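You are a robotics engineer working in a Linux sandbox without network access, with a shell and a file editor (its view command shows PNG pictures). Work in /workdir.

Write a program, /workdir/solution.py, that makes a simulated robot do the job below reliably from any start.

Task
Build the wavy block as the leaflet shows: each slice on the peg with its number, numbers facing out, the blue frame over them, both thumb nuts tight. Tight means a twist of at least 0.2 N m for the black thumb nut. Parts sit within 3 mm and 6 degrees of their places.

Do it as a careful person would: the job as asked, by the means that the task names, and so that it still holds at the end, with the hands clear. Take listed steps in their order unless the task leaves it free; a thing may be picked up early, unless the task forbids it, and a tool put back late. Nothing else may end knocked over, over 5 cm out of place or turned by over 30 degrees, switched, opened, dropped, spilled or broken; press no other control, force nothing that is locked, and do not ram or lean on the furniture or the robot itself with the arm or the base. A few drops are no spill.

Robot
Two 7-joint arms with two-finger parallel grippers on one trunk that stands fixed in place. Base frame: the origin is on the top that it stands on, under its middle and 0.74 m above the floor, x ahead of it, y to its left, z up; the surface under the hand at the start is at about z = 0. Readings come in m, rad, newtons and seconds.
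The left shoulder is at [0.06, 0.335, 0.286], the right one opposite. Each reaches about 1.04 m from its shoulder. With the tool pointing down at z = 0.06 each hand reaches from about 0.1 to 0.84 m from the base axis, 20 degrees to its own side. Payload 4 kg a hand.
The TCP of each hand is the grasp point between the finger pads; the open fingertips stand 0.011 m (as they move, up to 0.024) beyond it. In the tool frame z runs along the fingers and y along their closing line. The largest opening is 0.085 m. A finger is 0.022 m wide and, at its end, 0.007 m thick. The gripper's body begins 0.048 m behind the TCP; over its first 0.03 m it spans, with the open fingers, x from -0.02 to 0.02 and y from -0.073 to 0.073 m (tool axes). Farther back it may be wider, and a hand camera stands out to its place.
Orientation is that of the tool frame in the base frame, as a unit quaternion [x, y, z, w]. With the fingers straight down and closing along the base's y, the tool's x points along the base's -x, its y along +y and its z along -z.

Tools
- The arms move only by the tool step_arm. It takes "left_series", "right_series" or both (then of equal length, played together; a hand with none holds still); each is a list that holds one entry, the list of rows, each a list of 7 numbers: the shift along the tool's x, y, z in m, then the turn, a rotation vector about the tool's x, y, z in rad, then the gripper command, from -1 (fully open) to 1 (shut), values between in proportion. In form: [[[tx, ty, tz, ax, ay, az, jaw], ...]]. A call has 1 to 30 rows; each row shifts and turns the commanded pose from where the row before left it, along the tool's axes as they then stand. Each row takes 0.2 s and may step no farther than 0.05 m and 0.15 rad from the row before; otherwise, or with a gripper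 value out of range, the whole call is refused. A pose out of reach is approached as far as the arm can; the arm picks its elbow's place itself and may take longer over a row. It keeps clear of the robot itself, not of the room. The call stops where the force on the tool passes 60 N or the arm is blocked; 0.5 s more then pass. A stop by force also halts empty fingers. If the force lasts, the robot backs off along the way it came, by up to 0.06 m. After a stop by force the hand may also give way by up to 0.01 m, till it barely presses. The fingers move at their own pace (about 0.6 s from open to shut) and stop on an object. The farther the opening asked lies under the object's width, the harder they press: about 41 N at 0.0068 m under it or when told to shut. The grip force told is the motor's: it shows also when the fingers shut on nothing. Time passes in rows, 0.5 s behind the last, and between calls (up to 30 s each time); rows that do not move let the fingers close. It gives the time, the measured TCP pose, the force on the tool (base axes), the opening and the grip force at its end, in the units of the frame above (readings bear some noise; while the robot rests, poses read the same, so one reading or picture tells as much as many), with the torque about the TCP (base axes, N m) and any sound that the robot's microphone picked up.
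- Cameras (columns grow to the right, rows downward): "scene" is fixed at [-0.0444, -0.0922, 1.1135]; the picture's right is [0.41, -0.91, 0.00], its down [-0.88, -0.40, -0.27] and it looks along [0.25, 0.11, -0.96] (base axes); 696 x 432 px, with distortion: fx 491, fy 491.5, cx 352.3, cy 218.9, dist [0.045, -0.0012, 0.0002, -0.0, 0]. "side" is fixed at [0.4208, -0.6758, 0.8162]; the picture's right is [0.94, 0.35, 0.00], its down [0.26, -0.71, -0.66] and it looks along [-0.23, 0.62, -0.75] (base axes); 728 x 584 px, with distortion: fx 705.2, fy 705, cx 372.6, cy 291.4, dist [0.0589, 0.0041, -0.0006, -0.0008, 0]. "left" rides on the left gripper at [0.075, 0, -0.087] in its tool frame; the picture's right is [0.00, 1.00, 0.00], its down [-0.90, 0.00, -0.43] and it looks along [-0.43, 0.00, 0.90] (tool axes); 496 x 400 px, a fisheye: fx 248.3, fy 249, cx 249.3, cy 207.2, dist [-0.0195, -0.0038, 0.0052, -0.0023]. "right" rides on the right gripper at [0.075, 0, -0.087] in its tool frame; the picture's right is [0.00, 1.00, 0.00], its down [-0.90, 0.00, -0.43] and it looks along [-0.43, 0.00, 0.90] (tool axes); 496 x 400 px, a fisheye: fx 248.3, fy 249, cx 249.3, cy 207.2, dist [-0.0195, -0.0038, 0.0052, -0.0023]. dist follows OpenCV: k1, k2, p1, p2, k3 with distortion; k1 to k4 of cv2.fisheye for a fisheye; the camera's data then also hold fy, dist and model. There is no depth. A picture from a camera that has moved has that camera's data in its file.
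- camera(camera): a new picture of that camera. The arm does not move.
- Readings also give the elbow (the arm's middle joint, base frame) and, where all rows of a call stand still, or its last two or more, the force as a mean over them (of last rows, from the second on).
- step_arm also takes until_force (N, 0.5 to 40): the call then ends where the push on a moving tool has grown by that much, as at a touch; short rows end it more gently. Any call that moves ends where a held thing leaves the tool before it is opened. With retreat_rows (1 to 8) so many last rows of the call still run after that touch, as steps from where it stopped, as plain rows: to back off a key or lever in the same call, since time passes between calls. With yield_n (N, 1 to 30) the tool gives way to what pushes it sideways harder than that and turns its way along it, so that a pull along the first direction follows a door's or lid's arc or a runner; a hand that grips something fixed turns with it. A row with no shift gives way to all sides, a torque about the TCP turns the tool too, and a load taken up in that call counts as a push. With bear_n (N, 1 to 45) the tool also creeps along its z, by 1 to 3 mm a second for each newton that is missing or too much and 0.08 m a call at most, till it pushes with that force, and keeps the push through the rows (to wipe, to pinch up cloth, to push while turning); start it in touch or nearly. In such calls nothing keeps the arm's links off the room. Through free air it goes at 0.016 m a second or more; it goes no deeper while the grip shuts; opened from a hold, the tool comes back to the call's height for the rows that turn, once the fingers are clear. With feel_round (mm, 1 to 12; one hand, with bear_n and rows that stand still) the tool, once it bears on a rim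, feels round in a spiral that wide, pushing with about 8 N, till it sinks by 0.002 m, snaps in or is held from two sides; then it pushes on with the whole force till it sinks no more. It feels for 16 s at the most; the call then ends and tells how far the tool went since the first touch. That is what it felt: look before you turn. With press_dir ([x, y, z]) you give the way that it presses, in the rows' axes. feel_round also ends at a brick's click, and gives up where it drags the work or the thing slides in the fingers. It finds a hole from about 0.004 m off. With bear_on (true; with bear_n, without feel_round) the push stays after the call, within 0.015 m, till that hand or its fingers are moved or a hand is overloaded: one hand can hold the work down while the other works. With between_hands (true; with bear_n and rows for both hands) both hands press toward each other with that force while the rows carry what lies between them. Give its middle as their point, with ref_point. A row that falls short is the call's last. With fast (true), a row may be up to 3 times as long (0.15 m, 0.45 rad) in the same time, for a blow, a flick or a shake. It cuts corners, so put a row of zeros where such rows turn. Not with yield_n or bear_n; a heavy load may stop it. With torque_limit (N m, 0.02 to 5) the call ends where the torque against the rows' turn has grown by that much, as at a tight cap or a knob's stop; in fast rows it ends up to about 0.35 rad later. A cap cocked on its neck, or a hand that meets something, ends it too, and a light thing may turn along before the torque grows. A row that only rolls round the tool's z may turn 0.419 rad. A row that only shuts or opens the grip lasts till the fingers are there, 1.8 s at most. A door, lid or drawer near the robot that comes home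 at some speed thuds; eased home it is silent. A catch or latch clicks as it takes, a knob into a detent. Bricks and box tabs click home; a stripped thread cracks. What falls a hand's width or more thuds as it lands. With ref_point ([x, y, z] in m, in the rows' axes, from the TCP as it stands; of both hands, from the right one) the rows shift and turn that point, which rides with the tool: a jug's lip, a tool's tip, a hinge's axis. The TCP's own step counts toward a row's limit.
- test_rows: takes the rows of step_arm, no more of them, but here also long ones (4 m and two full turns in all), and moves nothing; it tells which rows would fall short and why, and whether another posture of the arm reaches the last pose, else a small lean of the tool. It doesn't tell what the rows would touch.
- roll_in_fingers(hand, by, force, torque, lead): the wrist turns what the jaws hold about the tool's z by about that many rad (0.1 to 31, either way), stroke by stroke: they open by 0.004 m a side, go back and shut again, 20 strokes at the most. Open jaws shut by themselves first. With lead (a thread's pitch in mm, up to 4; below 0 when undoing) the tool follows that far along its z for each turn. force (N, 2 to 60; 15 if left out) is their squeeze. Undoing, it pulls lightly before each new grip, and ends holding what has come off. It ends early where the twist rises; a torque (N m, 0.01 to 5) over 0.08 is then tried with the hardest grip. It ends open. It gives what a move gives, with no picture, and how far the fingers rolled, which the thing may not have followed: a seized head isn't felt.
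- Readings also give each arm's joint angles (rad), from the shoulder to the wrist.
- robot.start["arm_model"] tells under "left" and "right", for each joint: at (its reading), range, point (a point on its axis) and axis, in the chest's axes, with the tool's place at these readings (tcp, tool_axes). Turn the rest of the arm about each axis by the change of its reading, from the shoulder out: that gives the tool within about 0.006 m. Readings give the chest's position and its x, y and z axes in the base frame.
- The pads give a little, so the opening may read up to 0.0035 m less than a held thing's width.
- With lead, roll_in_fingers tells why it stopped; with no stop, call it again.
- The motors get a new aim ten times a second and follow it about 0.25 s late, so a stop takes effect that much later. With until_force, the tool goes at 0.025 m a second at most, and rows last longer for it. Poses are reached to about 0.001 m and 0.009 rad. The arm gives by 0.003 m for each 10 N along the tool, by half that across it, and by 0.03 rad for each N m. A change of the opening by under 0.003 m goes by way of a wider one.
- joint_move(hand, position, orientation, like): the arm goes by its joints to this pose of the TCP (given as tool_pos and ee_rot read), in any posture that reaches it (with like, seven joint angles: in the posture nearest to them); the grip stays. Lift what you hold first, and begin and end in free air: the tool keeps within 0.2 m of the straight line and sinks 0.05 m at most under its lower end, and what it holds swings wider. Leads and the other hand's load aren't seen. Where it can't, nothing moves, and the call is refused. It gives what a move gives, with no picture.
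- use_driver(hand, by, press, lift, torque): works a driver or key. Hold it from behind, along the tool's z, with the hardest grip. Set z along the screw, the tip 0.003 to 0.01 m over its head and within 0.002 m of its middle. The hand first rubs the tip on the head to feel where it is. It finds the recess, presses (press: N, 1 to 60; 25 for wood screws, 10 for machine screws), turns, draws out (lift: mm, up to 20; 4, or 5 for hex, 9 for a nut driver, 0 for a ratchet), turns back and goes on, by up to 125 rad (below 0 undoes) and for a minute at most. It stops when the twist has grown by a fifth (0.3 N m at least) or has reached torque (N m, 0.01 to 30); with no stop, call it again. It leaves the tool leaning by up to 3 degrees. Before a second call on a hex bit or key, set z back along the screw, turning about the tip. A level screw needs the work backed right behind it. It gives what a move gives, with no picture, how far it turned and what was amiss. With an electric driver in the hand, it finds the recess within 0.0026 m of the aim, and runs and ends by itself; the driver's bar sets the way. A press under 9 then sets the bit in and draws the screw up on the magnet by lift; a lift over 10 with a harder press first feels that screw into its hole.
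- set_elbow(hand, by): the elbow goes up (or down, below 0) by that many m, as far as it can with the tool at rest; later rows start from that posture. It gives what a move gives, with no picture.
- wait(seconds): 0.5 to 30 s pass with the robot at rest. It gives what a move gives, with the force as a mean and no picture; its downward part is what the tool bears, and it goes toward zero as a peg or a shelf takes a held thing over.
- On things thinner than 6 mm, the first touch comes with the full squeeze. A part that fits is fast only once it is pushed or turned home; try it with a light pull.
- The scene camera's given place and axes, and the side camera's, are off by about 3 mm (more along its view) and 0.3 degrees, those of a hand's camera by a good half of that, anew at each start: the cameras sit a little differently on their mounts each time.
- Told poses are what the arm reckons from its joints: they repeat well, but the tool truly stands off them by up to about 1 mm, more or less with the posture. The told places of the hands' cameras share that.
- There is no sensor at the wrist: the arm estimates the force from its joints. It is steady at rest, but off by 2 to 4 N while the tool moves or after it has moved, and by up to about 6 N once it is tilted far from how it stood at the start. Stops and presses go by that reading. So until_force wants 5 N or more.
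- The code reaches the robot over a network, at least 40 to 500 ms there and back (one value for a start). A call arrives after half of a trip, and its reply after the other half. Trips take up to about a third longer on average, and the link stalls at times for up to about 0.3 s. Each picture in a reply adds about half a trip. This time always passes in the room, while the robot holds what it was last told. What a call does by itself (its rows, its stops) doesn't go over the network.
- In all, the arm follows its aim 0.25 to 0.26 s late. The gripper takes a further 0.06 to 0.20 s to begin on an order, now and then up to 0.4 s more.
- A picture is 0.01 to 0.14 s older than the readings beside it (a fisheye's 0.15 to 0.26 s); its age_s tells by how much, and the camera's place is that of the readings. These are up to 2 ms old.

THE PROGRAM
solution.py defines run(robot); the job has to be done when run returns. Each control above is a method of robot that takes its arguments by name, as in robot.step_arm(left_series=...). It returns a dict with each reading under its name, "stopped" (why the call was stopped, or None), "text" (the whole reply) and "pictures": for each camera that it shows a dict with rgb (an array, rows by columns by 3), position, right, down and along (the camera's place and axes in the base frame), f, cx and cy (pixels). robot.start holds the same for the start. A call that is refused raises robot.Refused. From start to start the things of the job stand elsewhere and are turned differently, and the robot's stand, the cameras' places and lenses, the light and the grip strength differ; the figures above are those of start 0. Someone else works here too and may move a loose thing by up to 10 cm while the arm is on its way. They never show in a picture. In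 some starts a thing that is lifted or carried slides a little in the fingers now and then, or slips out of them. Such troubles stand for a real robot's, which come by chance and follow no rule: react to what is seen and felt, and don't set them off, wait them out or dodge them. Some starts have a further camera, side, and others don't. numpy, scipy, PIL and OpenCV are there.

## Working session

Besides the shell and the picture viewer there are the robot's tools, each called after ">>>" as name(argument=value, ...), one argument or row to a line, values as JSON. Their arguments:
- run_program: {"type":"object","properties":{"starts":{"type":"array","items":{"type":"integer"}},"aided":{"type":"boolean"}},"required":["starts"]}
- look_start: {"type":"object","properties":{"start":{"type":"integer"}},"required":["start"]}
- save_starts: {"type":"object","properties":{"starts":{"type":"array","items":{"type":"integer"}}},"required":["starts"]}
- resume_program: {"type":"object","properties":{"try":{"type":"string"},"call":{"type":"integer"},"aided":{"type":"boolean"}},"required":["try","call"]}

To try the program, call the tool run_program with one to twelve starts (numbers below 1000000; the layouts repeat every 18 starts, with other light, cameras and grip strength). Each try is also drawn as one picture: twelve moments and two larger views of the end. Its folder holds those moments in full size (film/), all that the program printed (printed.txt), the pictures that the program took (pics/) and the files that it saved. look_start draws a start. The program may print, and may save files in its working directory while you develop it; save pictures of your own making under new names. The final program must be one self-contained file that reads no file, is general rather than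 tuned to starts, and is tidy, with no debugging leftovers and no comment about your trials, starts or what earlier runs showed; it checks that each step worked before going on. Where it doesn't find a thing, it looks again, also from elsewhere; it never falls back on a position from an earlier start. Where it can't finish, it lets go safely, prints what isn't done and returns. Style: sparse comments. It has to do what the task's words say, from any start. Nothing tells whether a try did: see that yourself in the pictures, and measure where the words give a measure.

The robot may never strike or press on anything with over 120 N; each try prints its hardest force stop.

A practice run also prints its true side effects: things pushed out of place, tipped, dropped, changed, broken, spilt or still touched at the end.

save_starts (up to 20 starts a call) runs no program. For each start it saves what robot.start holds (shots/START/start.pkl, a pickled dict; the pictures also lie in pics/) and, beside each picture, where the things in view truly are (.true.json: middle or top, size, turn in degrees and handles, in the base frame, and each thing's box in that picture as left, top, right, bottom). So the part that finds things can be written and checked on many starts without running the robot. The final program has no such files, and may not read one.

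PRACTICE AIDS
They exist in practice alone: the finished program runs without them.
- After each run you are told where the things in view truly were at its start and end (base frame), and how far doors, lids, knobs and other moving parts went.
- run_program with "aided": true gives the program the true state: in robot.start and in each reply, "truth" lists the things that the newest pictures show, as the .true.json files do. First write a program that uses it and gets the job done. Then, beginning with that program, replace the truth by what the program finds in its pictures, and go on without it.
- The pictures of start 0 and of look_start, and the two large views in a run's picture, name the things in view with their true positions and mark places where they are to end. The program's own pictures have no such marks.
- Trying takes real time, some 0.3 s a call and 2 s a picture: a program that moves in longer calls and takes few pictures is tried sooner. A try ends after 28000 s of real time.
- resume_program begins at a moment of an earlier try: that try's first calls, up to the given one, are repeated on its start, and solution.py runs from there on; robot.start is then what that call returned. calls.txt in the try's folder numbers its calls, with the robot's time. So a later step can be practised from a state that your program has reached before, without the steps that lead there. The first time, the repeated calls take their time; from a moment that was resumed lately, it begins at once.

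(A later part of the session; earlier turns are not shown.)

```bash
cd /workdir && cat src/d_fit.py src/e_find.py
```

```text
# ---------------------------------------------------------------- fitting a part's edges to pictures

GAMMA = 2.2


def behind_boxes(eye, points, boxes, grow, beyond=False):
    """Whether the sight line from the eye to each point, or on beyond it, passes through one of the boxes."""
    way = (points - eye)[:, None, None]
    hits = (np.stack([boxes[:, 0] - grow, boxes[:, 1] + grow], 1) - eye) / np.where(np.abs(way) < 1e-9, 1e-9, way)
    enter, leave = hits.min(2).max(-1), hits.max(2).min(-1)
    return ((enter < leave) & (leave > 0) & ((enter < 1) | beyond)).any(1)


def behind_balls(eye, points, balls):
    way = points - eye
    length = np.linalg.norm(way, axis=1, keepdims=True)
    to_ball = balls[:, :3] - eye
    ahead = (way / length) @ to_ball.T
    along = np.clip(ahead, 0, length)
    return ((to_ball ** 2).sum(1) - 2 * along * ahead + along ** 2 < balls[:, 3] ** 2).any(1)


def ramp(value, low, high):
    return np.clip((value - low) / (high - low), 0, 1)


def colour_maps(rgb):
    """How much each pixel looks like each kind of thing, judged against the green table."""
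    red, green, blue = np.moveaxis(np.log(cv2.GaussianBlur(rgb.astype(np.float32), (0, 0), 0.7) + 8), 2, 0)
    tones = np.stack([green - (red + blue) / 2, blue - red, (red + green + blue) / 3])
    table = (tones[0] > 0.12) & (tones[2] > 3.7)
    usual = np.median(tones[:, table], axis=1) if table.sum() > 2000 else np.array([0.19, 0.05, 4.6])
    greenness, blueness, light = tones - usual.astype(np.float32)[:, None, None]
    maps = {"blue": ramp(blueness, 0.2, 0.35), "red": red - green}
    greenness += 0.5 * np.minimum(blueness, 0) + 0.12 * np.clip(light, 0, 0.25)
    maps["table"] = ramp(greenness, -0.095, -0.055) * (1 - maps["blue"]) * (blueness > -0.3)
    other = (1 - maps["table"]) * (1 - maps["blue"])
    maps["pale"], maps["dark"] = other * ramp(light, -0.95, -0.7), other * ramp(-light, 0.1, 0.35)
    maps["dull"] = other * ramp(-light, -0.1, 0.1)
    return maps


def box_rim(boxes):
    """Points along the twelve edges of each box."""
    steps = np.array([p for p in itertools.product(np.linspace(0, 1, 5), repeat=3) if np.isin(p, (0, 1)).sum() > 1])
    return boxes[:, :1] + steps * (boxes[:, 1:] - boxes[:, :1])


class Picture(View):
    def __init__(self, picture, balls, hand=None):
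        super().__init__(picture)
        self.hand, self.tool = hand, self.told @ inv(CAMERA_IN_TOOL)
        self.balls = balls[np.linalg.norm(balls[:, :3] - self.eye, axis=1) > balls[:, 3] + 0.002]
        self.light = cv2.GaussianBlur((self.rgb.astype(np.float32) / 255) ** GAMMA, (0, 0), 0.6)
        self.colours = colour_maps(self.rgb)

    def pixel_size(self, point):
        return np.linalg.norm(point - self.eye) / self.focal[0]

    def cover(self, area, rims):
        for rim in rims:
            if (unit(rim - self.eye) @ self.T[:3, 2]).max() > 0.5:
                cv2.fillConvexPoly(area, cv2.convexHull(np.round(self.project(rim)).astype(np.int32)), 0)
        return area

    def past_robot(self):
        area = np.zeros((self.height, self.width), np.uint8)
        area[3:-3, 3:-3] = 1
        if self.fisheye:
            area &= cv2.circle(0 * area, tuple(self.centre.astype(int).tolist()), int(self.focal[0] * 0.97), 1, -1)
        way = self.balls[:, :3] - self.eye
        far, radius = np.linalg.norm(way, axis=1), self.balls[:, 3]
        across = unit(np.cross(way, (0.1, 0.7, 0.7)))
        angle = np.linspace(0, 2 * np.pi, 12, endpoint=False)[:, None, None]
        spokes = np.cos(angle) * across + np.sin(angle) * np.cross(unit(way), across)
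        rims = self.balls[:, :3] + spokes * (radius * far / np.sqrt(far ** 2 - radius ** 2))[:, None]
        return self.cover(area, rims.swapaxes(0, 1))

    def open_area(self, others=()):
        """1 where neither the robot nor one of the other things stands in the picture."""
        area = self.past_robot.copy()
        for shape, T in others:
            grow = 0.001 + self.pixel_size(T[:3, 3]) * (1.5 if self.hand else 3)
            self.cover(area, apply(T, box_rim(shape.hull + [[-grow], [grow]])))
        return area

    def sample(self, image, points):
        uv = np.clip(np.round(self.project(points)), 0, [self.width - 1, self.height - 1]).astype(int)
        return image[uv[..., 1], uv[..., 0]]

    def shows(self, points, others=()):
        uv = self.project(points)
        ahead = unit(points - self.eye) @ self.T[:3, 2]
        seen = (uv > 4).all(1) & (uv < [self.width - 5, self.height - 5]).all(1) & (ahead > 0.56)
        seen &= ~behind_balls(self.eye, points, self.balls)
        for shape, T in others:
            back = inv(T)
            seen &= ~behind_boxes(apply(back, self.eye), apply(back, points), shape.hull, 0.001)
        return seen

    def edges(self, shape, T, reach, others=()):
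        """Looks across each visible edge point of the shape for the nearest strong step in the picture."""
        eye = apply(inv(T), self.eye)
        sight = unit(eye - shape.points)
        a, b = (sight * shape.face_a).sum(1), (sight * shape.face_b).sum(1)
        seen = (np.maximum(a, b) > 0.08) & ~behind_boxes(eye, shape.points, shape.boxes, -0.0004)
        seen &= self.shows(apply(T, shape.points), others)
        index = np.flatnonzero(seen & (shape.weight > 0))
        points = shape.points[index]
        if not len(index):
            return Edges(self, index, points, *np.zeros((2, 0, 2)), *np.zeros((3, 0)))
        uv = self.project(apply(T, points))
        along = unit(self.project(apply(T, points + 1e-4 * shape.along[index])) - uv)
        normal = np.c_[along[:, 1], -along[:, 0]]
        steps = np.arange(-reach - 1.5, reach + 1.6, 0.5)
        profile = 0
        for side in (-1.0, 0.0, 1.0):
            at = (uv[:, None] + steps[:, None] * normal[:, None] + side * along[:, None]).astype(np.float32)
            profile = profile + cv2.remap(self.light, at[..., 0], at[..., 1], cv2.INTER_CUBIC,
                                          borderMode=cv2.BORDER_REPLICATE) / 3
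        slope, steps = (profile[:, 3:] - profile[:, :-3]) / 1.5, (steps[3:] + steps[:-3]) / 2
        level = (profile[:, 3:] + profile[:, :-3]) / 2 + 0.1 ** GAMMA
        grey = slope.mean(2)
        tint = slope - level * (grey / level.mean(2))[..., None]
        strength = np.sqrt(grey ** 2 + 4 * (tint ** 2).sum(2))
        strength[grey * shape.polarity[index, None] < 0] = 0
        gain = 180 / GAMMA * np.maximum(level.mean(2), 1e-3) ** (0.5 / GAMMA - 1)
        middle = strength[:, 1:-1]
        peaks = (middle >= strength[:, :-2]) & (middle > strength[:, 2:])
        liking = peaks * np.sqrt(np.minimum(middle * gain[:, 1:-1], 40)) * np.exp(-0.5 * (steps[1:-1] / (0.7 * reach)) ** 2)
        best, row = liking.argmax(1), np.arange(len(index))
        before, at, after = (strength[row, best + i] for i in range(3))
        offset = steps[best + 1] + 0.25 * (before - after) / np.minimum(before - 2 * at + after, -1e-9)
        found = np.clip((at * gain[row, best + 1] - 2.0) / 6, 0, 1) * (liking[row, best] > 0)
        offset = np.where(found > 0, offset, 0)
        return Edges(self, index, points, normal, uv + offset[:, None] * normal, found, shape.weight[index], offset)


class Edges:
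    def __init__(self, picture, index, points, normal, pixels, found, weight, offset):
        self.picture, self.index, self.points, self.normal, self.pixels = picture, index, points, normal, pixels
        self.found, self.weight, self.offset = found, weight, offset

    def miss(self, T):
        return ((self.picture.project(apply(T, self.points)) - self.pixels) * self.normal).sum(1)


def descend(residuals, weights, tolerance, start, spread, rounds=2):
    """Robust Gauss-Newton steps; each unknown is drawn toward zero with the given spread."""
    x = start
    for _ in range(rounds):
        r = residuals(x)
        J = np.array([(residuals(x + step) - r) / 1e-5 for step in 1e-5 * np.eye(len(x))])
        w = weights / (1 + (r / tolerance) ** 2) ** 2
        x = x - np.linalg.solve((J * w) @ J.T + np.diag(spread ** -2.0), (J * w) @ r + x / spread ** 2)
    return x


def support(edges, T):
    """The share of the visible edge points that lie on an edge of the picture, and how many there are."""
    weight = sum(e.weight.sum() for e in edges)
    hits = sum((e.weight * e.found * np.exp(-(e.miss(T) / 0.9) ** 2)).sum() for e in edges)
    return hits / (weight + 3), weight


ON_TABLE = np.array([0.02, 0.02, 0.0006, 0.006, 0.006, 0.3])
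ANYHOW = np.array([0.01, 0.01, 0.01, 0.2, 0.2, 0.2])


def fit(shape, T, pictures, spread, reaches=(5, 3, 2, 1.5), others=(), axes=None):
    """The pose near T at which the shape's edges lie best on the pictures, with its support."""
    anchor = pose(apply(T, shape.middle), axes)
    local, x = inv(anchor) @ T, np.zeros(6)
    for reach in reaches:
        edges = [p.edges(shape, T, reach, others) for p in pictures]

        def residuals(y):
            moved = anchor @ twist(y) @ local
            return np.concatenate([e.miss(moved) for e in edges])

        x = descend(residuals, np.concatenate([e.found * e.weight for e in edges]), 0.4 * reach, x, spread)
        T = anchor @ twist(x) @ local
    return T, *support(edges, T)


def fit_mount(T, pictures, others):
    """The plate's pose and the hand camera's true seat on its mount, from pictures taken at several turns."""
    x, start = np.zeros(12), T
    spread = np.array([0.01, 0.01, 0.0002, 0.001, 0.001, 0.05, 0.002, 0.002, 0.002, 0.002, 0.002, 0.002])

    def place(y):
        for p in pictures:
            p.T = p.told @ twist(y[6:])
        return start @ twist(y[:6])

    for reach in (7, 5, 3, 2, 1.5, 1.5):
        edges = [p.edges(PLATE, place(x), reach, others) for p in pictures]

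        def residuals(y):
            moved = place(y)
            return np.concatenate([e.miss(moved) for e in edges])

        x = descend(residuals, np.concatenate([e.found * e.weight for e in edges]), 0.4 * reach, x, spread)
    return place(x), twist(x[6:]), support(edges, place(x))[0]
# ---------------------------------------------------------------- finding a part in a picture

class Search:
    """Compares the outline that a shape would have with the area of its colour in one picture."""

    def __init__(self, picture, colour, others):
        self.picture, self.others = picture, others
        self.area = picture.open_area(others)
        self.layers = np.dstack([picture.colours[colour] * self.area, self.area])
        self.random = np.random.default_rng(0)

    def scores(self, shape, T, margin, alike=True):
        """For rows of poses: how well the colour fills the outline and ends there, and the share of it in view."""
        points, a, b = (rows[shape.outer] for rows in (shape.points, shape.face_a, shape.face_b))
        step = margin * (a + b) * np.resize([0.5, 1.3, 0.9], len(points))[:, None]
        R, place = T[:, :3, :3], T[:, None, :3, 3]
        eyes = (self.picture.eye - place) @ R
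        if alike:
            eyes = eyes.mean(0, keepdims=True)
        rim = (((eyes - points) * a).sum(-1) > 0) != (((eyes - points) * b).sum(-1) > 0)
        if alike:
            rim &= ~behind_boxes(eyes[0, 0], points + 0.2 * step, shape.boxes, 0.0, beyond=True)
        inner, outer = (self.picture.sample(self.layers, (points + k * step) @ R.swapaxes(1, 2) + place) for k in (-1, 1))
        both = rim * inner[..., 1] * outer[..., 1]
        filled = inner[..., 0].sum(1) / (0.8 * inner[..., 1].sum(1) + 0.2 * len(points))
        ends = (both * (inner[..., 0] - outer[..., 0])).sum(1) / (0.7 * both.sum(1) + 0.3 * rim.sum(1) + 1e-6)
        return (filled + ends) / 2, inner[..., 1].mean(1)

    def seeds(self, level, spacing, radius, bounds):
        rows, columns = np.nonzero(self.layers[::2, ::2, 0] > 0.5)
        points = self.picture.on_level(2 * np.c_[columns, rows], level)[:, :2]
        points = np.unique(np.round(points[((points > bounds[0]) & (points < bounds[1])).all(1)] / spacing), axis=0)
        points = np.c_[points * spacing, np.full(len(points), level)]
        around = self.picture.sample(self.layers, points[:, None] + radius * spin(Z, np.arange(12) * np.pi / 6) @ X)
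        return points[(around[..., 1] - around[..., 0]).sum(1) > 2.5]

    def guesses(self, shape, rest, yaws, bounds):
        """Rough poses, with their scores, of the shape resting in the given way."""
        anchor = apply(rest, shape.anchor)
        seeds = self.seeds(anchor[2], 1.5 * shape.margin, shape.radius + 0.01, bounds)
        turns = np.array([flat(0, 0, yaw) @ pose(-anchor) @ rest for yaw in yaws])
        T = np.tile(turns, (len(seeds), 1, 1))
        T[:, :3, 3] += np.repeat(seeds, len(turns), axis=0)
        parts = [self.scores(shape, T[i:i + 2000], shape.margin, False)[0] for i in range(0, len(T), 2000)]
        return T, np.concatenate([*parts, []])

    def score(self, shape, T):
        margin = np.clip(1.5 * self.picture.pixel_size(T[:3, 3]), 0.0015, shape.margin)
        return [value[0] for value in self.scores(shape, T[None], margin)]

    def stands_free(self, shape, T):
        """The share of bare table in a band round the shape's outline."""
        outside = self.picture.cover(np.ones_like(self.area), apply(T, box_rim(shape.hull)))
        away = cv2.distanceTransform(outside, cv2.DIST_L2, 3)
        band = (away > 1.5) & (away < 2.5 + 0.008 / self.picture.pixel_size(T[:3, 3]))
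        seen = band & (self.area > 0)
        return self.picture.colours["table"][seen].sum() / (0.8 * seen.sum() + 0.2 * band.sum() + 1e-6)

    def polish(self, shape, T):
        finest = np.clip(1.5 * self.picture.pixel_size(T[:3, 3]), 0.0015, shape.margin)
        middle, centre = apply(T, shape.middle), np.zeros(3)
        spread = 1.3 * shape.margin * np.array([1, 1, 0 if shape is NUT else 1.3 / shape.radius])

        def moved(moves):
            tries = np.tile(np.eye(4), (len(moves), 1, 1))
            tries[:, :3, :3] = spin(Z, moves[:, 2])
            tries[:, :3, 3] = middle + moves * (1, 1, 0) - tries[:, :3, :3] @ middle
            return tries @ T

        for width in np.linspace(shape.margin, finest, 6):
            moves = centre + spread * self.random.normal(size=(100, 3))
            best = moves[np.argsort(self.scores(shape, moved(moves), width)[0])[-10:]]
            centre, spread = best.mean(0), 0.35 * spread + 0.8 * best.std(0)
        return moved(centre[None])[0]


def patch(picture, image, T, half, step):
    """The picture as it lies on the square of the given size round the origin of T's xy plane."""
    line = np.arange(-half, half + step / 2, step)
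    uv = picture.project(apply(T, line[:, None, None] * X + line[:, None] * Y)).astype(np.float32)
    return line, cv2.remap(image, uv[..., 0], uv[..., 1], cv2.INTER_LINEAR, borderMode=cv2.BORDER_REPLICATE)


def find_hole(picture, T, reach):
    """Where the nut's hole lies in the plane of its top, as a shift from T, and how clearly it shows."""
    shade = np.log(picture.rgb.astype(np.float32).mean(2) + 5)
    line, image = patch(picture, shade, T @ pose(Z * NUT_HEIGHT * MM), max(reach) + 0.006, 0.0002)
    radius = 0.2 * np.hypot(*np.mgrid[-30:31, -30:31])
    hole, top = radius < NUT_HOLE - 0.2, (radius > NUT_HOLE + 0.4) & (radius < 6)
    contrast = cv2.filter2D(image, -1, (top / top.sum() - hole / hole.sum()).astype(np.float32))
    contrast[(np.abs(line)[:, None] > reach[0]) | (np.abs(line) > reach[1])] = -1
    i, j = np.unravel_index(contrast.argmax(), contrast.shape)
    return np.array([line[i], line[j], 0]), contrast[i, j]


def red_line_match(picture, shape, T):
    uv = picture.project(apply(T, np.r_[shape.red_line, shape.roof])).astype(np.float32)
    red = cv2.remap(picture.colours["red"], uv[None, :, 0], uv[None, :, 1], cv2.INTER_LINEAR)[0]
    return ramp(red[:len(shape.red_line)].mean() - np.median(red[len(shape.red_line):]), 0, 0.3)
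```

```bash
cd /workdir && cat src/f_scene.py src/g_rig.py
```

```text
# ---------------------------------------------------------------- what stands where

def steps(count, span=2 * np.pi):
    return np.arange(count) * span / count


ON_SIDE = [pose((0, 0, 0.009), turn(Y * side * np.pi / 2)) for side in (1, -1)]
WANTED = {"plate": 1, "leaflet": 1, "frame": 1, "nut": 2, "slice": 8}
FIXED = ("plate", "leaflet")
# For each kind: the shapes to look for, each with the way that it rests and the turns to try.
SOUGHT = {"plate": [(PLATE, pose(Z * PLATE_TOP * MM), steps(18, np.pi))],
          "leaflet": [(LEAFLET, LEAFLET_LEAN, -np.pi / 2 + 0.08 * np.arange(-8, 9))],
          "frame": [(FRAME, np.eye(4), steps(72))],
          "slice": [(SLICES[number], np.eye(4), steps(12, np.pi)) for number in (2, 7, 5)],
          "nut": [(NUT, np.eye(4), [0])]}
SOUGHT_FALLEN = {"slice": [(SLICES[number], ON_SIDE[0], steps(24)) for number in (2, 7, 5)]}

CELL, CELLS = 0.02, 160


def cell(points):
    return tuple(np.moveaxis(np.clip(np.round(points[..., :2] / CELL).astype(int) + CELLS // 2, 0, CELLS - 1), -1, 0))


class Thing:
    def __init__(self, kind, shape, T):
        self.kind, self.shape, self.T = kind, shape, T
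        self.blur = np.inf
        self.hand = self.grip = self.hold = self.home = self.number = None
        self.votes = np.zeros((len(SLICES), 2))

    @property
    def middle(self):
        return apply(self.T, self.shape.middle)

    @property
    def loose(self):
        return self.kind not in FIXED and self.hand is None and self.home is None


class Scene:
    def __init__(self):
        self.things = []
        self.table = np.array([(0.0, -0.3), (0.4, 0.3)])
        self.bare = np.zeros((CELLS, CELLS), bool)
        self.fallen, self.last_seen = False, None

    def of(self, kind):
        return [thing for thing in self.things if thing.kind == kind]

    def others(self, *skip):
        return [(thing.shape, thing.T) for thing in self.things if thing not in skip]

    def missing(self):
        return [kind for kind, count in WANTED.items() if len(self.of(kind)) < count]

    def see(self, picture, focus=None):
        """Follows the known things in a new picture, drops those that are gone and adds new ones."""
        self.measure_table(picture)
        for thing in sorted(self.things, key=lambda t: np.linalg.norm(t.middle - picture.eye)):
            if thing.hand is None and thing.home is None:
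                self.follow(thing, picture, thing is focus)
        for kind in SOUGHT:
            if kind not in FIXED or len(self.of(kind)) < WANTED[kind]:
                self.discover(kind, SOUGHT[kind], picture)
        for kind in SOUGHT_FALLEN:
            if self.fallen and kind in self.missing():
                self.discover(kind, SOUGHT_FALLEN[kind], picture)
        self.number_slices()

    def measure_table(self, picture):
        green = (picture.colours["table"] > 0.5) & (picture.rgb[..., 1] > 50) & (picture.past_robot > 0)
        rows, columns = np.nonzero(cv2.erode(green.astype(np.uint8), np.ones((7, 7)))[::4, ::4])
        points = picture.on_level(4 * np.c_[columns, rows], 0)
        points = points[np.linalg.norm(points - picture.eye, axis=1) < 2.5 * picture.eye[2], :2]
        if len(points) > 200:
            low, high = np.percentile(points, [0.1, 99.9], axis=0)
            self.table = np.array([np.minimum(low, self.table[0]), np.maximum(high, self.table[1])])
            self.bare[cell(points)] = True

    def examine(self, thing, search):
        """The best pose near the known one, with its support; for a slice also a score for each number and direction."""
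        picture, choices = search.picture, np.full(thing.votes.shape, -1.0)
        shapes = {0: thing.shape} if thing.kind != "slice" else {n - 1: SLICES[n] for n in self.open_numbers()}
        results = {}
        for i, shape in shapes.items():
            rough = search.polish(shape, thing.T)
            for flipped in range(2 if thing.kind in ("slice", "plate") else 1):
                T, edges, _ = fit(shape, rough @ HALF_TURN if flipped else rough, [picture], spread_for(shape),
                                  (4, 2.5, 1.5), search.others)
                outline = search.score(shape, T)[0]
                choices[i, flipped] = edges + 0.5 * outline
                if thing.kind == "slice":
                    choices[i, flipped] += 0.5 * red_line_match(picture, shape, T)
                    T = T @ HALF_TURN if flipped else T
                results[i, flipped] = shape, T, edges, outline
        return *results[np.unravel_index(choices.argmax(), choices.shape)], choices - choices.max()

    def update(self, thing, picture, shape, T, share, choices):
        blur = picture.pixel_size(T[:3, 3]) / share
        if choices is not None:
            thing.votes += choices * min((0.0015 / blur) ** 2, 4)
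        if blur < 1.3 * thing.blur or gap(thing.T, T)[0] > 0.004 + 3 * blur:
            thing.shape, thing.T, thing.blur = shape, T, blur

    def follow(self, thing, picture, focus):
        search = Search(picture, thing.shape.colour, self.others(thing))
        outline, share = search.score(thing.shape, thing.T)
        blur = picture.pixel_size(thing.T[:3, 3]) / max(share, 0.01)
        if thing.kind in FIXED and blur > 0.9 * thing.blur or share < 0.5 and not focus:
            return
        if outline > 0.7 and blur > 1.3 * thing.blur and not focus:
            return
        if focus:
            thing.blur, share = np.inf, max(share, 0.5)
        shape, choices = thing.shape, None
        T, edges, _ = fit(shape, thing.T, [picture], spread_for(shape), (4, 2.5, 1.5), search.others)
        outline = search.score(shape, T)[0]
        if edges < 0.7 or thing.kind == "slice" and self.doubt(thing) > 0:
            shape, T, edges, outline, choices = self.examine(thing, search)
        if edges > least_support(thing.kind) and outline > 0.3:
            self.update(thing, picture, shape, T, share, choices)
        elif thing.loose and (focus or outline < 0.45 and share > 0.6):
            self.forget(thing)

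    def forget(self, thing):
        self.things.remove(thing)
        self.last_seen = thing.middle

    def discover(self, kind, sought, picture):
        search = Search(picture, sought[0][0].colour, self.others())
        guesses = []
        for shape, rest, yaws in sought:
            T, scores = search.guesses(shape, rest, yaws, self.table + [[0.01], [-0.01]])
            guesses += [(scores[i], shape, T[i]) for i in np.argsort(-scores)[:600] if scores[i] > 0.55]
        tried = []
        for _, shape, T in sorted(guesses, key=lambda guess: -guess[0]):
            thing = Thing(kind, shape, T)
            if len(tried) > 16 or kind in FIXED and len(self.of(kind)) == WANTED[kind]:
                break
            if any(np.linalg.norm(thing.middle - place) < 5 * shape.margin for place in tried):
                continue
            if search.scores(shape, T[None], shape.margin)[0][0] < 0.5:
                continue
            tried.append(thing.middle)
            shape, thing.T, edges, outline, choices = self.examine(thing, search)
            share = search.score(shape, thing.T)[1]
            plain = share > 0.4 if kind in FIXED else share > 0.52 and search.stands_free(shape, thing.T) > 0.72
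            if plain and edges > least_support(kind) + 0.1 and outline > 0.55 and self.has_room(thing):
                self.update(thing, picture, shape, thing.T, share, choices)
                self.things.append(thing)
                search = Search(picture, shape.colour, self.others())

    def has_room(self, thing):
        points = apply(thing.T, thing.shape.balls[:, :3])
        low = points[points[:, 2] < 0.07]
        if ((low[:, :2] < self.table[0]) | (low[:, :2] > self.table[1] + 0.02)).any() or stand_distance(points).min() < 0:
            return False
        return all(box_distance(points, T, shape.hull).min() > 0 for shape, T in self.others(thing))

    # Which slice is which

    def open_numbers(self):
        return [n for n in SLICES if not any(t.number == n and not t.loose for t in self.of("slice"))] or list(SLICES)

    def doubt(self, thing):
        """Above zero while a slice's number or direction is not yet certain."""
        votes = np.sort(thing.votes[np.array(self.open_numbers()) - 1], axis=None)
        return 0.6 - (votes[-1] - votes[-2])

    def number_slices(self):
        slices, numbers = [t for t in self.of("slice") if t.loose], np.array(self.open_numbers())
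        if not slices:
            return
        cost = np.array([t.votes.max() - t.votes.max(1)[numbers - 1] + 30 * t.blur for t in slices])
        for thing in slices:
            thing.number = None
        for i, j in zip(*linear_sum_assignment(cost)):
            thing = slices[i]
            thing.number, thing.shape = int(numbers[j]), SLICES[numbers[j]]
            if thing.votes[thing.number - 1].argmax():
                thing.T, thing.votes = thing.T @ HALF_TURN, thing.votes[:, ::-1].copy()


def spread_for(shape):
    return ON_TABLE * (1, 1, 1, 1, 1, 0.001 if shape is NUT else 1)


def least_support(kind):
    return 0.25 if kind == "nut" else 0.48
# ---------------------------------------------------------------- moving without touching

class Trouble(Exception):
    """A step did not go as planned."""


SELF_MARGIN, TRAVEL_MARGIN, TRAVEL_FLOOR = 0.006, 0.012, 0.063
PARKED = [(0.1, 1.7), (-0.3, 1.9), (0.35, 1.3), (-0.6, 1.9)]
POSTURES = [(swivel, flip) for flip in (False, True) for swivel in (0.0, 0.45, -0.45, 0.9, -0.9)]


class Rig:
    """The robot, with what is known of the room around it."""

    def __init__(self, robot, scene):
        self.robot, self.scene, self.state = robot, scene, dict(robot.start)
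        chest = np.array(self.state["chest position"], float)
        self.arms = {h: Arm(self.state["arm_model"][h], chest) for h in HANDS}
        self.aim = {h: self.tool(h) for h in HANDS}
        self.opening = dict.fromkeys(HANDS, WIDEST)
        self.mount = {camera: np.eye(4) for camera in ("scene", *HANDS)}
        self.random = np.random.default_rng(0)

    def joints(self, hand):
        return np.array(self.state[hand + "_joint angles"], float)

    def tool(self, hand):
        return pose(self.state[hand + "_tool_pos"], Rotation.from_quat(self.state[hand + "_ee_rot"]).as_matrix())

    def width(self, hand):
        return float(np.clip(self.state[hand + "_gripper_width"], 0, WIDEST))

    def force(self, hand):
        return np.array(self.state[hand + "_ft_force"], float)

    def held(self, hand):
        return next((t for t in self.scene.things if t.hand == hand), None)

    def body(self, hand):
        centres, radii = self.arms[hand].balls(self.joints(hand), self.width(hand))
        return np.c_[centres[0], radii]

    # Clearance and postures

    def room_distance(self, points, skip=(), floor=0.0):
        low, high = self.scene.table + [(-0.2, -0.2), (0.0, 0.2)]
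        distance = np.minimum(points[..., 2] - floor, np.minimum(points[..., :2] - low, high - points[..., :2]).min(-1))
        for thing in self.scene.things:
            if thing.hand is None and thing not in skip:
                shape = thing.shape
                rough = box_distance(points, thing.T, np.array([[shape.low, shape.high]]))
                if len(shape.hull) > 1:
                    near = rough < 0.04
                    rough[near] = box_distance(points[near], thing.T, shape.hull)
                distance = np.minimum(distance, rough)
        return distance

    def clearance(self, hand, q, opening, load=None, skip=(), floor=0.0, other=True):
        centres, radii = self.arms[hand].balls(q, opening, load)
        points, size = centres[:, UPPER_BALLS:], radii[UPPER_BALLS:]
        distance = np.minimum(self.room_distance(points, skip, floor), stand_distance(points) - SELF_MARGIN) - size
        own = ball_distance(centres[:, ARM_BALLS:], centres[:, :UPPER_BALLS], radii[:UPPER_BALLS]) - radii[ARM_BALLS:]
        mast = rod_distance(centres[:, :UPPER_BALLS], *ROBOT_RODS[1]) - radii[:UPPER_BALLS]
        least = np.min([distance.min(1), own.min(1), mast.min(1)], axis=0)
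        if other:
            body = self.body(other_hand(hand))
            least = np.minimum(least, (ball_distance(centres, body[:, :3], body[:, 3]) - radii).min(1) - 0.015)
        return least

    def load(self, hand):
        thing = self.held(hand)
        return None if thing is None else np.c_[apply(thing.grip, thing.shape.balls[:, :3]), thing.shape.balls[:, 3]]

    def posture(self, hand, poses, openings, skip=(), margin=0.001, near=None):
        """The best joint angles for the first of these poses from which the rest follow in a straight move.

        Returns the angles and their cost, which is infinite where there are none."""
        arm, count = self.arms[hand], len(poses)
        swivel, flip = np.repeat(POSTURES, count, axis=0).T
        q, slack = arm.inverse(np.tile(poses, (len(POSTURES), 1, 1)), swivel, flip > 0)
        q, slack = q.reshape(-1, count, 7), slack.reshape(-1, count).min(1)
        good = (slack > 0.08) & (np.abs(q[..., 5]).min(1) > 0.15) & (np.ptp(q, axis=1).max(1) < 1.0)
        if not good.any():
            return None, np.inf
        q, slack = q[good], slack[good]
        room = np.min([self.clearance(hand, q.reshape(-1, 7), opening, skip=skip, other=False).reshape(-1, count)
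                       for opening in openings], axis=(0, 2))
        start = self.joints(hand) if near is None else near
        cost = 0.15 * np.abs(q[:, 0] - start).max(1) + 0.6 * np.abs(q[:, 0, 2]) + 0.5 * (q[:, 0, 5] < 0)
        cost += 5 * np.maximum(0.25 - slack, 0) + 60 * np.maximum(0.012 - room, 0) + np.where(room > margin, 0, np.inf)
        return q[cost.argmin(), 0], cost.min()

    def parking(self, hand, work):
        """Postures, the best first, in which this arm leaves room for the other one to go through the given ones."""
        busy = self.arms[other_hand(hand)]
        path = np.concatenate([np.linspace(a, b, 5) for a, b in zip([self.joints(other_hand(hand)), *work], work)])
        centres, sizes = busy.balls(path[2:], WIDEST)
        now, side = self.joints(hand), 1 if hand == "left" else -1
        stops = np.array([(side * bearing, lean, 0, bend, 0, np.pi - lean - bend, 0)
                          for bearing in np.arange(-0.3, 2.2, 0.3) for lean, bend in PARKED]) * self.arms[hand].signs
        stops[:, 6] = now[6]
        stops = np.r_[[now], stops[self.clearance(hand, stops, self.width(hand), floor=0.15) > 0.03]]
        own, radii = self.arms[hand].balls(stops, self.width(hand))
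        room = ball_distance(own, centres.reshape(-1, 3), np.tile(sizes, len(centres))) - radii
        cost = 0.15 * np.abs(stops - now).max(1) + 0.1 * (np.arange(len(stops)) > 0)
        cost += 8 * (np.maximum(0.12 - room[:, :ARM_BALLS], 0).sum(1) + 3 * np.maximum(0.12 - room[:, ARM_BALLS:], 0).max(1))
        at_work = busy.balls(work, WIDEST)[0]
        fits = (ball_distance(own, at_work.reshape(-1, 3), np.tile(sizes, len(at_work))) - radii).min(1) > 0.02
        return stops[fits][np.argsort(cost[fits])]

    def route(self, hand, goal):
        arm, start = self.arms[hand], self.joints(hand)
        opening, load = self.width(hand), self.load(hand)
        ends = self.clearance(hand, [start, goal], opening, load, floor=TRAVEL_FLOOR)

        def free(a, b):
            q = np.linspace(a, b, int(np.abs(a - b).max() / 0.04) + 3)
            margin = np.full(len(q), TRAVEL_MARGIN)
            for end, room in zip((start, goal), ends):
                margin = np.minimum(margin, room - 0.002 + 0.04 * np.abs(q - end).max(1))
            return (self.clearance(hand, q, opening, load, floor=TRAVEL_FLOOR) > margin).all()

        if free(start, goal):
            return [goal]
        tools = arm.forward([start, goal])[0]
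        out, back = [], []
        for spread in (0.15, 0.3, 0.5, 0.8):
            stops = start + self.random.uniform(0, 1, (40, 1)) * (goal - start)
            stops += self.random.normal(0, spread, stops.shape)
            for q, T in zip((start, goal), tools):
                lifts = [pose(self.random.normal(0, 0.1 * spread, 3) + Z * 0.25 * spread) @ T for _ in range(6)]
                stops = np.r_[stops, arm.inverse(lifts, q[2], q[5] < 0)[0]]
            stops = stops[arm.slack(stops) > 0.05]
            stops = stops[self.clearance(hand, stops, opening, load, floor=TRAVEL_FLOOR) > 0.025]
            for stop in sorted(stops, key=lambda s: np.linalg.norm(s - start) + np.linalg.norm(s - goal))[:25]:
                first, second = free(start, stop), free(stop, goal)
                if first and second:
                    return [stop, goal]
                out += [stop] * bool(first)
                back += [stop] * bool(second)
            for a, b in sorted(itertools.product(out, back), key=lambda pair: np.linalg.norm(pair[0] - pair[1]))[:30]:
                if free(a, b):
                    return [a, b, goal]
        raise Trouble(f"no free way for the {hand} hand")

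    # Commands

    def call(self, control, **arguments):
        try:
            reply = getattr(self.robot, control)(**arguments)
        except self.robot.Refused as refusal:
            raise Trouble(f"{control} was refused: {refusal}") from None
        self.state.update(reply)
        for thing in self.scene.things:
            if thing.hand and self.width(thing.hand) < thing.hold.width - 0.008:
                hand, thing.T = thing.hand, self.tool(thing.hand) @ thing.grip
                self.scene.forget(thing)
                self.scene.fallen, self.aim[hand] = True, self.tool(hand)
                raise Trouble(f"the {thing.kind} slipped out of the fingers")
        return reply

    def jaw(self, hand):
        return float(1 - 2 * self.opening[hand] / WIDEST)

    def settle(self, hand, aim):
        """Notes where the hand was sent, or where it is if it did not get there; tells whether it did."""
        shift, angle = gap(aim, self.tool(hand))
        arrived = not self.state["stopped"] and shift < 0.006 and angle < 0.05
        self.aim[hand] = aim if arrived else self.tool(hand)
        return arrived

    def rows(self, hand, T, count):
        start = self.aim[hand]
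        shift, spin_by = (T[:3, 3] - start[:3, 3]) / count, untwist(inv(start) @ T)[3:] / count
        return [[*((start[:3, :3] @ turn(spin_by * i)).T @ shift).tolist(), *spin_by.tolist(), self.jaw(hand)]
                for i in range(count)]

    def line(self, hand, T, step=0.03, **how):
        shift, angle = gap(self.aim[hand], T)
        count = min(30, int(max(shift / step, angle / 0.12)) + 1)
        self.call("step_arm", **{hand + "_series": [self.rows(hand, T, count)]}, **how)
        return self.settle(hand, T)

    def grip(self, hand, opening):
        self.opening[hand] = float(np.clip(opening, 0, WIDEST))
        self.call("step_arm", **{hand + "_series": [self.rows(hand, self.aim[hand], 1)]})

    def feel(self, hand):
        """Feels round for the hole and pushes the held thing in."""
        self.call("step_arm", **{hand + "_series": [self.rows(hand, self.aim[hand], 2)]}, bear_n=12, feel_round=3)
        self.aim[hand] = self.tool(hand)

    def twirl(self, hand, angle, axis_point):
        """Turns the hand about a line along its z while it bears down lightly."""
        count = int(angle / 0.14) + 1
        rows = [[0, 0, 0, 0, 0, angle / count, self.jaw(hand)]] * count
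        self.call("step_arm", **{hand + "_series": [rows]}, bear_n=5, torque_limit=0.4, ref_point=axis_point.tolist())
        self.aim[hand] = self.tool(hand)

    def swing(self, hand, q):
        arm = self.arms[hand]
        path = arm.forward(np.linspace(self.joints(hand), q, 21))[0]
        points, T = path[:, :3, 3], path[-1]
        if (np.linalg.norm(points - np.linspace(points[0], points[-1], 21), axis=1).max() > 0.14
                or points[:, 2].min() < min(points[0, 2], points[-1, 2]) - 0.035):
            self.swing(hand, (self.joints(hand) + q) / 2)
            return self.swing(hand, q)
        self.call("joint_move", hand=hand, position=T[:3, 3].tolist(), like=q.tolist(),
                  orientation=Rotation.from_matrix(T[:3, :3]).as_quat().tolist())
        if not self.settle(hand, T):
            raise Trouble(f"the {hand} arm stopped on its way: {self.state['stopped']}")

    def travel(self, hand, q):
        if np.abs(q - self.joints(hand)).max() > 0.004:
            for stop in self.route(hand, q):
                self.swing(hand, stop)

    def make_room(self, hand, work):
        """Parks the other arm clear of the given postures of this one."""
        other = other_hand(hand)
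        for stop in self.parking(other, work)[:4]:
            try:
                return self.travel(other, stop)
            except Trouble:
                continue
        raise Trouble(f"the {other} arm cannot make room")

    def go(self, hand, q, opening=None):
        self.make_room(hand, [q])
        if opening is not None and abs(opening - self.width(hand)) > 0.003:
            self.grip(hand, opening)
        self.travel(hand, q)

    def picture(self, camera):
        return self.read(camera, self.call("camera", camera=camera)["pictures"][camera])

    def read(self, camera, data):
        rods = [np.c_[np.linspace(a, b, 30), np.full(30, radius + 0.002)] for a, b, radius in ROBOT_RODS]
        bracket = np.c_[np.linspace((-0.09, 0, 0.09), (0.055, 0, 0.09), 8), np.full(8, 0.034)]
        bodies = [self.body(h) + (0, 0, 0, 0.001) for h in HANDS]
        picture = Picture(data, np.concatenate([*rods, bracket, *bodies]), camera if camera in HANDS else None)
        picture.T = picture.told @ self.mount[camera]
        for thing in self.scene.things:
            if thing.hand:
                thing.T = (picture.tool if thing.hand == camera else self.tool(thing.hand)) @ thing.grip
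        return picture
```

```bash
cd /workdir && cat src/h_plan.py src/z_debug.py dev.py ed.py st1.py
```

```text
# ---------------------------------------------------------------- choosing a hand and a grasp

Grasp = collections.namedtuple("Grasp", "name pose width opening cost")
Plan = collections.namedtuple("Plan", "hand grasp goal final pick place")
HOVER = 0.09


def grasp(name, tip, width, opening, yaw=0.0, lean=0.0, camera=0.0, cost=0.0):
    """The fingertips' middle at the tip, closing across the yaw's direction and leaning along it."""
    tool = pose(tip, turn(Z * yaw) @ turn(Y * lean)) @ tool_down(Z * finger_reach(width), camera)
    return Grasp((name, yaw, lean, camera), tool, width, opening, cost + abs(lean))


def fitting_grasps(thing):
    """Grasps with which the thing can be brought to its place on the plate."""
    if thing.kind == "slice":
        return [grasp("fit", (0.005, 0, max(0.017, thing.shape.high[2] - 0.039)), 0.052, 0.074)]
    if thing.kind == "frame":
        return [grasp("fit", (0.02 * np.cos(yaw), 0, 0.0046), 0.0756, WIDEST, yaw) for yaw in steps(2)]
    return [grasp("fit", (0, 0, 0.003), 0.0252, 0.045, yaw) for yaw in steps(12)]


def carrying_grasps(thing):
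    """Grasps with which the thing can be set down elsewhere or stood up again."""
    leans, top = np.radians([0, 15, -15, 30, -30, 45, -45]), thing.shape.high[2]
    found = []
    for lean, camera in itertools.product(leans, steps(2)):
        how, low = dict(lean=lean, camera=camera), 0.003 + 0.011 * abs(np.sin(lean))
        if thing.kind == "nut":
            found += [grasp("rim", flat(0, 0, yaw)[:3, :3] @ (-0.01 * np.sin(lean), 0, low), 0.0252, 0.042, yaw, **how)
                      for yaw in steps(6, np.pi)]
        elif thing.kind == "frame":
            found += [grasp(("rail", y), (0, y, low), 0.0106, 0.035, cost=0.2, **how) for y in (-0.0325, 0.0325)]
            found += [grasp(("tab", x), (x, 0, low), 0.032, 0.055, cost=0.6, **how) for x in (-0.105, 0.105)]
        else:
            tip = (-0.012 * np.sin(lean), 0, max(0.012 + low, top - 0.039))
            found.append(grasp("ends", tip, 0.052, 0.074, **how))
            tip = (0, -0.012 * np.sin(lean), max(0.012 + low, top - 0.034))
            found.append(grasp("sides", tip, 0.018, 0.042, np.pi / 2, cost=0.1, **how))
    return found


def upright(T):
    return T[2, 2] > 0.95


class Planner:
    def __init__(self, rig):
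        self.rig, self.scene = rig, rig.scene
        self.failures = collections.Counter()

    def reach(self, hand, thing, T, hold, near=None):
        """The posture over the thing at T from which the hand can come down to the grasp, and its cost."""
        poses = [raised(T @ hold.pose, height) for height in (HOVER, HOVER / 2, 0)]
        return self.rig.posture(hand, poses, (hold.width, hold.opening), [thing], near=near)

    def reach_place(self, hand, thing, goal, hold, near=None):
        """Like reach, for a place on the plate, where a nut needs room for the wrist to turn."""
        poses = [raised(goal @ hold.pose, height) for height in (HOVER, HOVER / 2, 0)]
        skip = [t for t in self.scene.things if t is thing or t.home is not None or t.kind == "plate"]
        q, cost = self.rig.posture(hand, poses, (hold.width,), skip, near=near)
        if thing.kind == "nut" and q is not None:
            cost += 0.3 * abs(q[6] - 2.3)
        return q, cost

    def goals(self, thing, homes):
        turns = {"slice": 1, "frame": 2, "nut": 12}[thing.kind]
        return [self.scene.of("plate")[0].T @ home @ flat(0, 0, yaw) for home in homes for yaw in steps(turns)]

    def feasible(self, hand, pick, place):
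        return all(len(self.rig.parking(other_hand(hand), [q])) for q in (pick, place))

    def placing(self, hand, thing, homes):
        """The best goal on the plate for the thing's first fitting grasp: cost, posture and tool pose."""
        hold = fitting_grasps(thing)[0]
        options = [(*self.reach_place(hand, thing, goal, hold), goal) for goal in self.goals(thing, homes)]
        q, cost, goal = min(options, key=lambda option: option[1])
        return cost, q, goal @ hold.pose

    def direct(self, thing, T, placings):
        plans = []
        for (hand, (cost, place, tool)), hold in itertools.product(placings.items(), fitting_grasps(thing)):
            if cost < np.inf and upright(T):
                pick, more = self.reach(hand, thing, T, hold)
                if more < np.inf:
                    more += 2 * self.failures[thing, hand, hold.name]
                    plans.append((cost + more, Plan(hand, hold, tool @ inv(hold.pose), True, pick, place)))
        for cost, plan in sorted(plans, key=lambda option: option[0]):
            if self.feasible(plan.hand, plan.pick, plan.place):
                return cost, plan
        return np.inf, None

    def spots(self, thing):
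        """Upright poses on bare table with room round them, the handiest first."""
        bare = ndimage.binary_erosion(self.scene.bare, iterations=2)
        poses = np.array([flat(x, y, yaw) for x in np.arange(0.14, 0.56, 0.03) for yaw in steps(1 if thing.kind == "nut" else 8)
                          for y in np.arange(*self.scene.table[:, 1], 0.03)])
        points = thing.shape.balls[:, :3] @ poses[:, :3, :3].swapaxes(1, 2) + poses[:, None, :3, 3]
        good = bare[cell(points)].all(1)
        poses, points = poses[good], points[good]
        room = np.minimum(self.rig.room_distance(points, [thing], -1), stand_distance(points)).min(1)
        places = poses[:, :3, 3]
        shoulder = np.min([np.linalg.norm((places - arm.shoulder)[:, :2], axis=1) for arm in self.rig.arms.values()], axis=0)
        cost = np.linalg.norm(places - thing.T[:3, 3], axis=1) + 10 * np.maximum(0.07 - room, 0)
        cost += 4 * np.maximum(0.3 - shoulder, 0) + self.rig.random.uniform(0, 0.1, len(cost))
        return poses[room > 0.025][np.argsort(cost[room > 0.025])]

    def setting_down(self, hand, thing, hold, placings, spots, near):
        """The best spot for a thing held like this: cost, pose and posture."""
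        best = np.inf, None, None
        for tried, spot in enumerate(spots[:150]):
            place, cost = self.reach(hand, thing, spot, hold, near)
            if cost + 0.02 * tried < best[0]:
                cost += 0.02 * tried + (self.direct(thing, spot, placings)[0] if placings else 0)
                if cost < best[0] and self.feasible(hand, place, place):
                    best = cost, spot, place
            if tried > 20 and best[1] is not None:
                break
        return best

    def plan(self, thing, homes):
        """Straight to one of the homes on the plate where that can be done, else by way of a free spot."""
        placings = {hand: self.placing(hand, thing, homes) for hand in HANDS}
        cost, plan = self.direct(thing, thing.T, placings)
        if cost < 3.5:
            return plan
        picks = []
        for hand, hold in itertools.product(HANDS, carrying_grasps(thing)):
            pick, more = self.reach(hand, thing, thing.T, hold)
            picks.append((more + hold.cost + 2 * self.failures[thing, hand, hold.name], hand, hold, pick))
        spots = self.spots(thing)
        for more, hand, hold, pick in sorted(picks, key=lambda option: option[0])[:12]:
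            if more + 2.5 < cost and self.feasible(hand, pick, pick):
                _, spot, place = self.setting_down(hand, thing, hold, placings, spots, pick)
                if spot is not None:
                    return Plan(hand, hold, spot, False, pick, place)
        if plan is None:
            raise Trouble(f"neither hand can take the {thing.kind}")
        return plan
import pickle, time, traceback
np.set_printoptions(precision=4, suppress=True, linewidth=220)
_read, _call = Rig.read, Rig.call
_n = [0, 0]
def _mm(T):
    v = untwist(T); return f'[{v[0]*1e3:.1f} {v[1]*1e3:.1f} {v[2]*1e3:.1f} | {np.degrees(v[3]):.1f} {np.degrees(v[4]):.1f} {np.degrees(v[5]):.1f}]'
def _things(sc):
    return [dict(kind=t.kind, number=t.number, T=t.T, hand=t.hand, grip=t.grip, home=t.home, blur=t.blur, votes=t.votes.copy(), hold=t.hold and tuple(t.hold),
                 shape=next((n for n in SLICES if SLICES[n] is t.shape), None)) for t in sc.things]
def _dread(self, camera, data):
    p = _read(self, camera, data)
    _n[0] += 1
    pickle.dump(dict(data=data, balls=p.balls, hand=p.hand, T=p.T, state={k: v for k, v in self.state.items() if k not in ('pictures',)}, aim=self.aim, mount=self.mount, opening=self.opening,
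                     things=_things(self.scene), table=self.scene.table, bare=self.scene.bare, fallen=self.scene.fallen, call=_n[1], plate_for=_job[0].plate_for if _job else {}), open(f'p{_n[0]:03d}.pkl', 'wb'))
    print(f'   picture p{_n[0]:03d} {camera} (#{_n[1]}) cpu={time.process_time():.0f}')
    return p
def _dcall(self, control, **a):
    _n[1] += 1
    robot = self.robot
    class Spy:
        Refused = robot.Refused
        def __getattr__(_, name):
            def f(**a):
                r = getattr(robot, name)(**a)
                h = a.get('hand') or ('left' if 'left_series' in a else 'right')
                if control != 'camera':
                    extra = {k: v for k, v in a.items() if not k.endswith('series') and k not in ('hand', 'position', 'orientation', 'like', 'ref_point')}
                    known = ('stopped', 'text', 'time_s', 'truth', 'pictures', 'chest position', 'chest axes')
                    more = {k: v for k, v in r.items() if k not in known and not k.startswith(('left_', 'right_')) and 'joints allow' not in k}
                    print(f"   #{_n[1]} {r.get('time_s')} {control} {h} {extra or ''} p={r.get(h + '_tool_pos')} F={r.get(h + '_ft_force')} w={r.get(h + '_gripper_width')} q7={r.get(h + '_joint angles')[6]}",
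                          (r['stopped'] or '').replace('the force on the tool changed by as much as was asked; the commanded pose now lies on the row', 'TOUCH')[:260], {k: v for k, v in more.items() if not k.startswith('stopped')} or '')
                return r
            return f
    self.robot = Spy()
    try: return _call(self, control, **a)
    finally: self.robot = robot
Rig.read, Rig.call = _dread, _dcall
_job = []
def _wrap(cls, name, before=None, after=None):
    f = getattr(cls, name)
    def g(self, *a, **k):
        c = before(self, *a, **k) if before else None
        r = f(self, *a, **k)
        if after: after(self, r, c, *a, **k)
        return r
    setattr(cls, name, g)
def _desc(t): return f'{t.kind}{t.number or ""}({t.T[0,3]:.3f},{t.T[1,3]:.3f},{np.degrees(yaw_of(t.T)):.0f}{"" if upright(t.T) or t.kind == "leaflet" else " LYING"})'
_wrap(Job, '__init__', after=lambda s, r, c, *a: _job.append(s))
def _seen(s, r, c, *a, **k):
    new = [_desc(t) for t in s.things if t not in c]; gone = [_desc(t) for t in c if t not in s.things]
    if new or gone: print('     see: new', new, 'gone', gone, 'missing', s.missing())
_wrap(Scene, 'see', lambda s, *a, **k: list(s.things), _seen)
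def _followed(s, r, c, t, p, focus):
    if focus: print(f'     follow {_desc(t)} moved {_mm(inv(c) @ t.T)} there={t in s.things}' + (f' doubt={s.doubt(t):.2f}' if t.kind == 'slice' else ''), 'support %.2f' % _last[0])
_wrap(Scene, 'follow', lambda s, t, *a: t.T, _followed)
_wrap(Planner, 'plan', after=lambda s, p, c, t, h: print(f'PLAN {_desc(t)} {p.hand} {p.grasp.name} final={p.final} goal={p.goal[:2,3]} q={p.pick} -> {p.place}'))
_fit, _last = fit, [0, 0]
def fit(*a, **k):
    r = _fit(*a, **k); _last[0] = r[1]; _last[1] += 1; return r
_wrap(Job, 'measure_grip', lambda s, t, p: (t.grip, _last[1]), lambda s, r, c, t, p: print(f'     grip {r} off nominal {_mm(t.hold.pose @ t.grip)} support {_last[0]:.2f} fits {_last[1] - c[1]}'))
_wrap(Job, 'plate_in', after=lambda s, r, c, p: print(f'     plate {_mm(inv(s.plate.T) @ r)} support {_last[0]:.2f}'))
_wrap(Job, 'sight', after=lambda s, r, c, t, h: print(f'     error {_mm(inv(r[0]) @ t.T)}'))
_wrap(Job, 'seat', after=lambda s, r, c, t, *a: print(f'SEATED {_desc(t)} support {_last[0]:.2f}'))
_wrap(Job, 'calibrate', after=lambda s, r, c, h: print(f'CALIBRATED {h} plate {_mm(s.plate.T)} mount {_mm(s.rig.mount[h])}'))
_find_hole = find_hole
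def find_hole(*a):
    r = _find_hole(*a); print(f'     hole {r[0] * 1000} contrast {r[1]:.2f}'); return r
_run = run
def run(robot):
    try: _run(robot)
    except Exception:
        print(traceback.format_exc()); raise
import pickle,glob,json,sys,os,time
for f in sorted(glob.glob('/workdir/src/[a-y]_*.py')): exec(compile(open(f).read(),f,'exec'))
from mont import mont,nat
np.set_printoptions(precision=4,suppress=True,linewidth=170)
def virt(v,target,half,n=300,up=Z):
    a=unit(np.array(target)-v.eye); d=np.linalg.norm(np.array(target)-v.eye)
    r=unit(np.cross(a,up)); dn=np.cross(a,r); g=np.linspace(-half,half,n)
    P=np.array(target)+g[None,:,None]*r+g[:,None,None]*dn
    uv=v.project(P).astype(np.float32)
    im=cv2.remap(v.rgb,uv[...,0],uv[...,1],cv2.INTER_CUBIC)[:,:,::-1]
    def proj(Q):
        Q=np.asarray(Q,float)-v.eye; Q=Q*d/(Q@a)[...,None]
        return (np.stack([Q@r,Q@dn],-1)+half)/(2*half)*(n-1)
    return np.ascontiguousarray((255*(im/255.)**0.8).astype(np.uint8)),proj
def truth(st):
    T={}
    for p in glob.glob(f'/workdir/shots/{st}/pics/*.true.json'):
        for t in json.load(open(p))['things']: T[(t['name'],tuple(t['centre']))]=t
    return list(T.values())
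def loadp(f):
    r=pickle.load(open(f,'rb')); p=Picture(r['data'],r['balls'],r['hand']); p.T=r['T']; p.rec=r; p.name=f.split('/')[-1][:-4]
    return p
def run_dir(n): return glob.glob(f'/workdir/runs/{int(n):03d}_*')[0]
def pics(n,*ks): 
    fs=sorted(glob.glob(run_dir(n)+'/p*.pkl')) if not ks else [run_dir(n)+f'/p{k:03d}.pkl' for k in ks]
    return [loadp(f) for f in fs]
def overlay(v,items,target=None,half=0.05,n=400,reach=2,up=Z):
    if target is not None: im,proj=virt(v,target,half,n,up)
    else:
        S=n/v.width; im=cv2.resize((255*(v.rgb[:,:,::-1]/255.)**0.7).astype(np.uint8),None,fx=S,fy=S,interpolation=cv2.INTER_CUBIC); proj=lambda Q:(v.project(Q)+.5)*S-.5
    for shape,T in items:
        e=v.edges(shape,T,reach,[o for o in items if o[1] is not T])
        if not len(e.index): continue
        for u,f,o in zip(proj(apply(T,e.points)),e.found,e.offset):
            cv2.circle(im,tuple(np.int32(np.round(u))),1,(0,255,0) if f>0.3 and abs(o)<0.7 else (0,0,255),-1)
    return im
SH={'plate':PLATE,'leaflet':LEAFLET,'frame':FRAME,'nut':NUT}
def things_of(rec):
    out=[]
    for d in rec['things']:
        t=Thing(d['kind'],SLICES[d['shape']] if d['kind']=='slice' else SH[d['kind']],d['T'])
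        t.number,t.hand,t.grip,t.home,t.blur,t.votes=d['number'],d['hand'],d['grip'],d['home'],d['blur'],d['votes']
        t.hold=d['hold'] and Grasp(*d['hold']); out.append(t)
    return out
def P(run,st,k):
    p=loadp(f'/workdir/runs/{int(run):03d}_start{st}/p{k:03d}.pkl'); p.things=things_of(p.rec); p.held=next((t for t in p.things if t.hand),None); return p
def ov(p,n=640,kinds=('slice','frame','nut','plate')):
    return overlay(p,[(t.shape,t.T) for t in p.things if t.kind in kinds],n=n)
def mm(T):
    v=untwist(T); return f'[{v[0]*1e3:.1f} {v[1]*1e3:.1f} {v[2]*1e3:.1f} | {np.degrees(v[3]):.1f} {np.degrees(v[4]):.1f} {np.degrees(v[5]):.1f}]'
def sub(f,a,b,n=1):
    f='/workdir/src/'+f if '/' not in f else f
    s=open(f).read(); assert a in s,(f,a); open(f,'w').write(s.replace(a,b) if n==0 else s.replace(a,b,n))
import re,sys,glob
for d in sys.argv[1:]:
  for f in sorted(glob.glob(f'runs/{d}*/printed.txt')):
    L=open(f).read().split('\n'); name=''
    for i,l in enumerate(L):
        if l.startswith('PLAN'): name=' '.join(l.split()[1:3]); name=re.sub(r'\(.*\)','',name)
        if ("'until_force': 9" in l or 'feel_round' in l) and l.startswith('   #'):
            nxt=[x for x in L[i+1:i+6] if 'error' in x]; prv=[x for x in L[i-5:i] if 'error' in x]
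            print(f[5:-12],name,prv[-1].strip() if prv else '','->',nxt[0].strip() if nxt else '', re.search(r'F=\[.*?\]',l).group(0))
```

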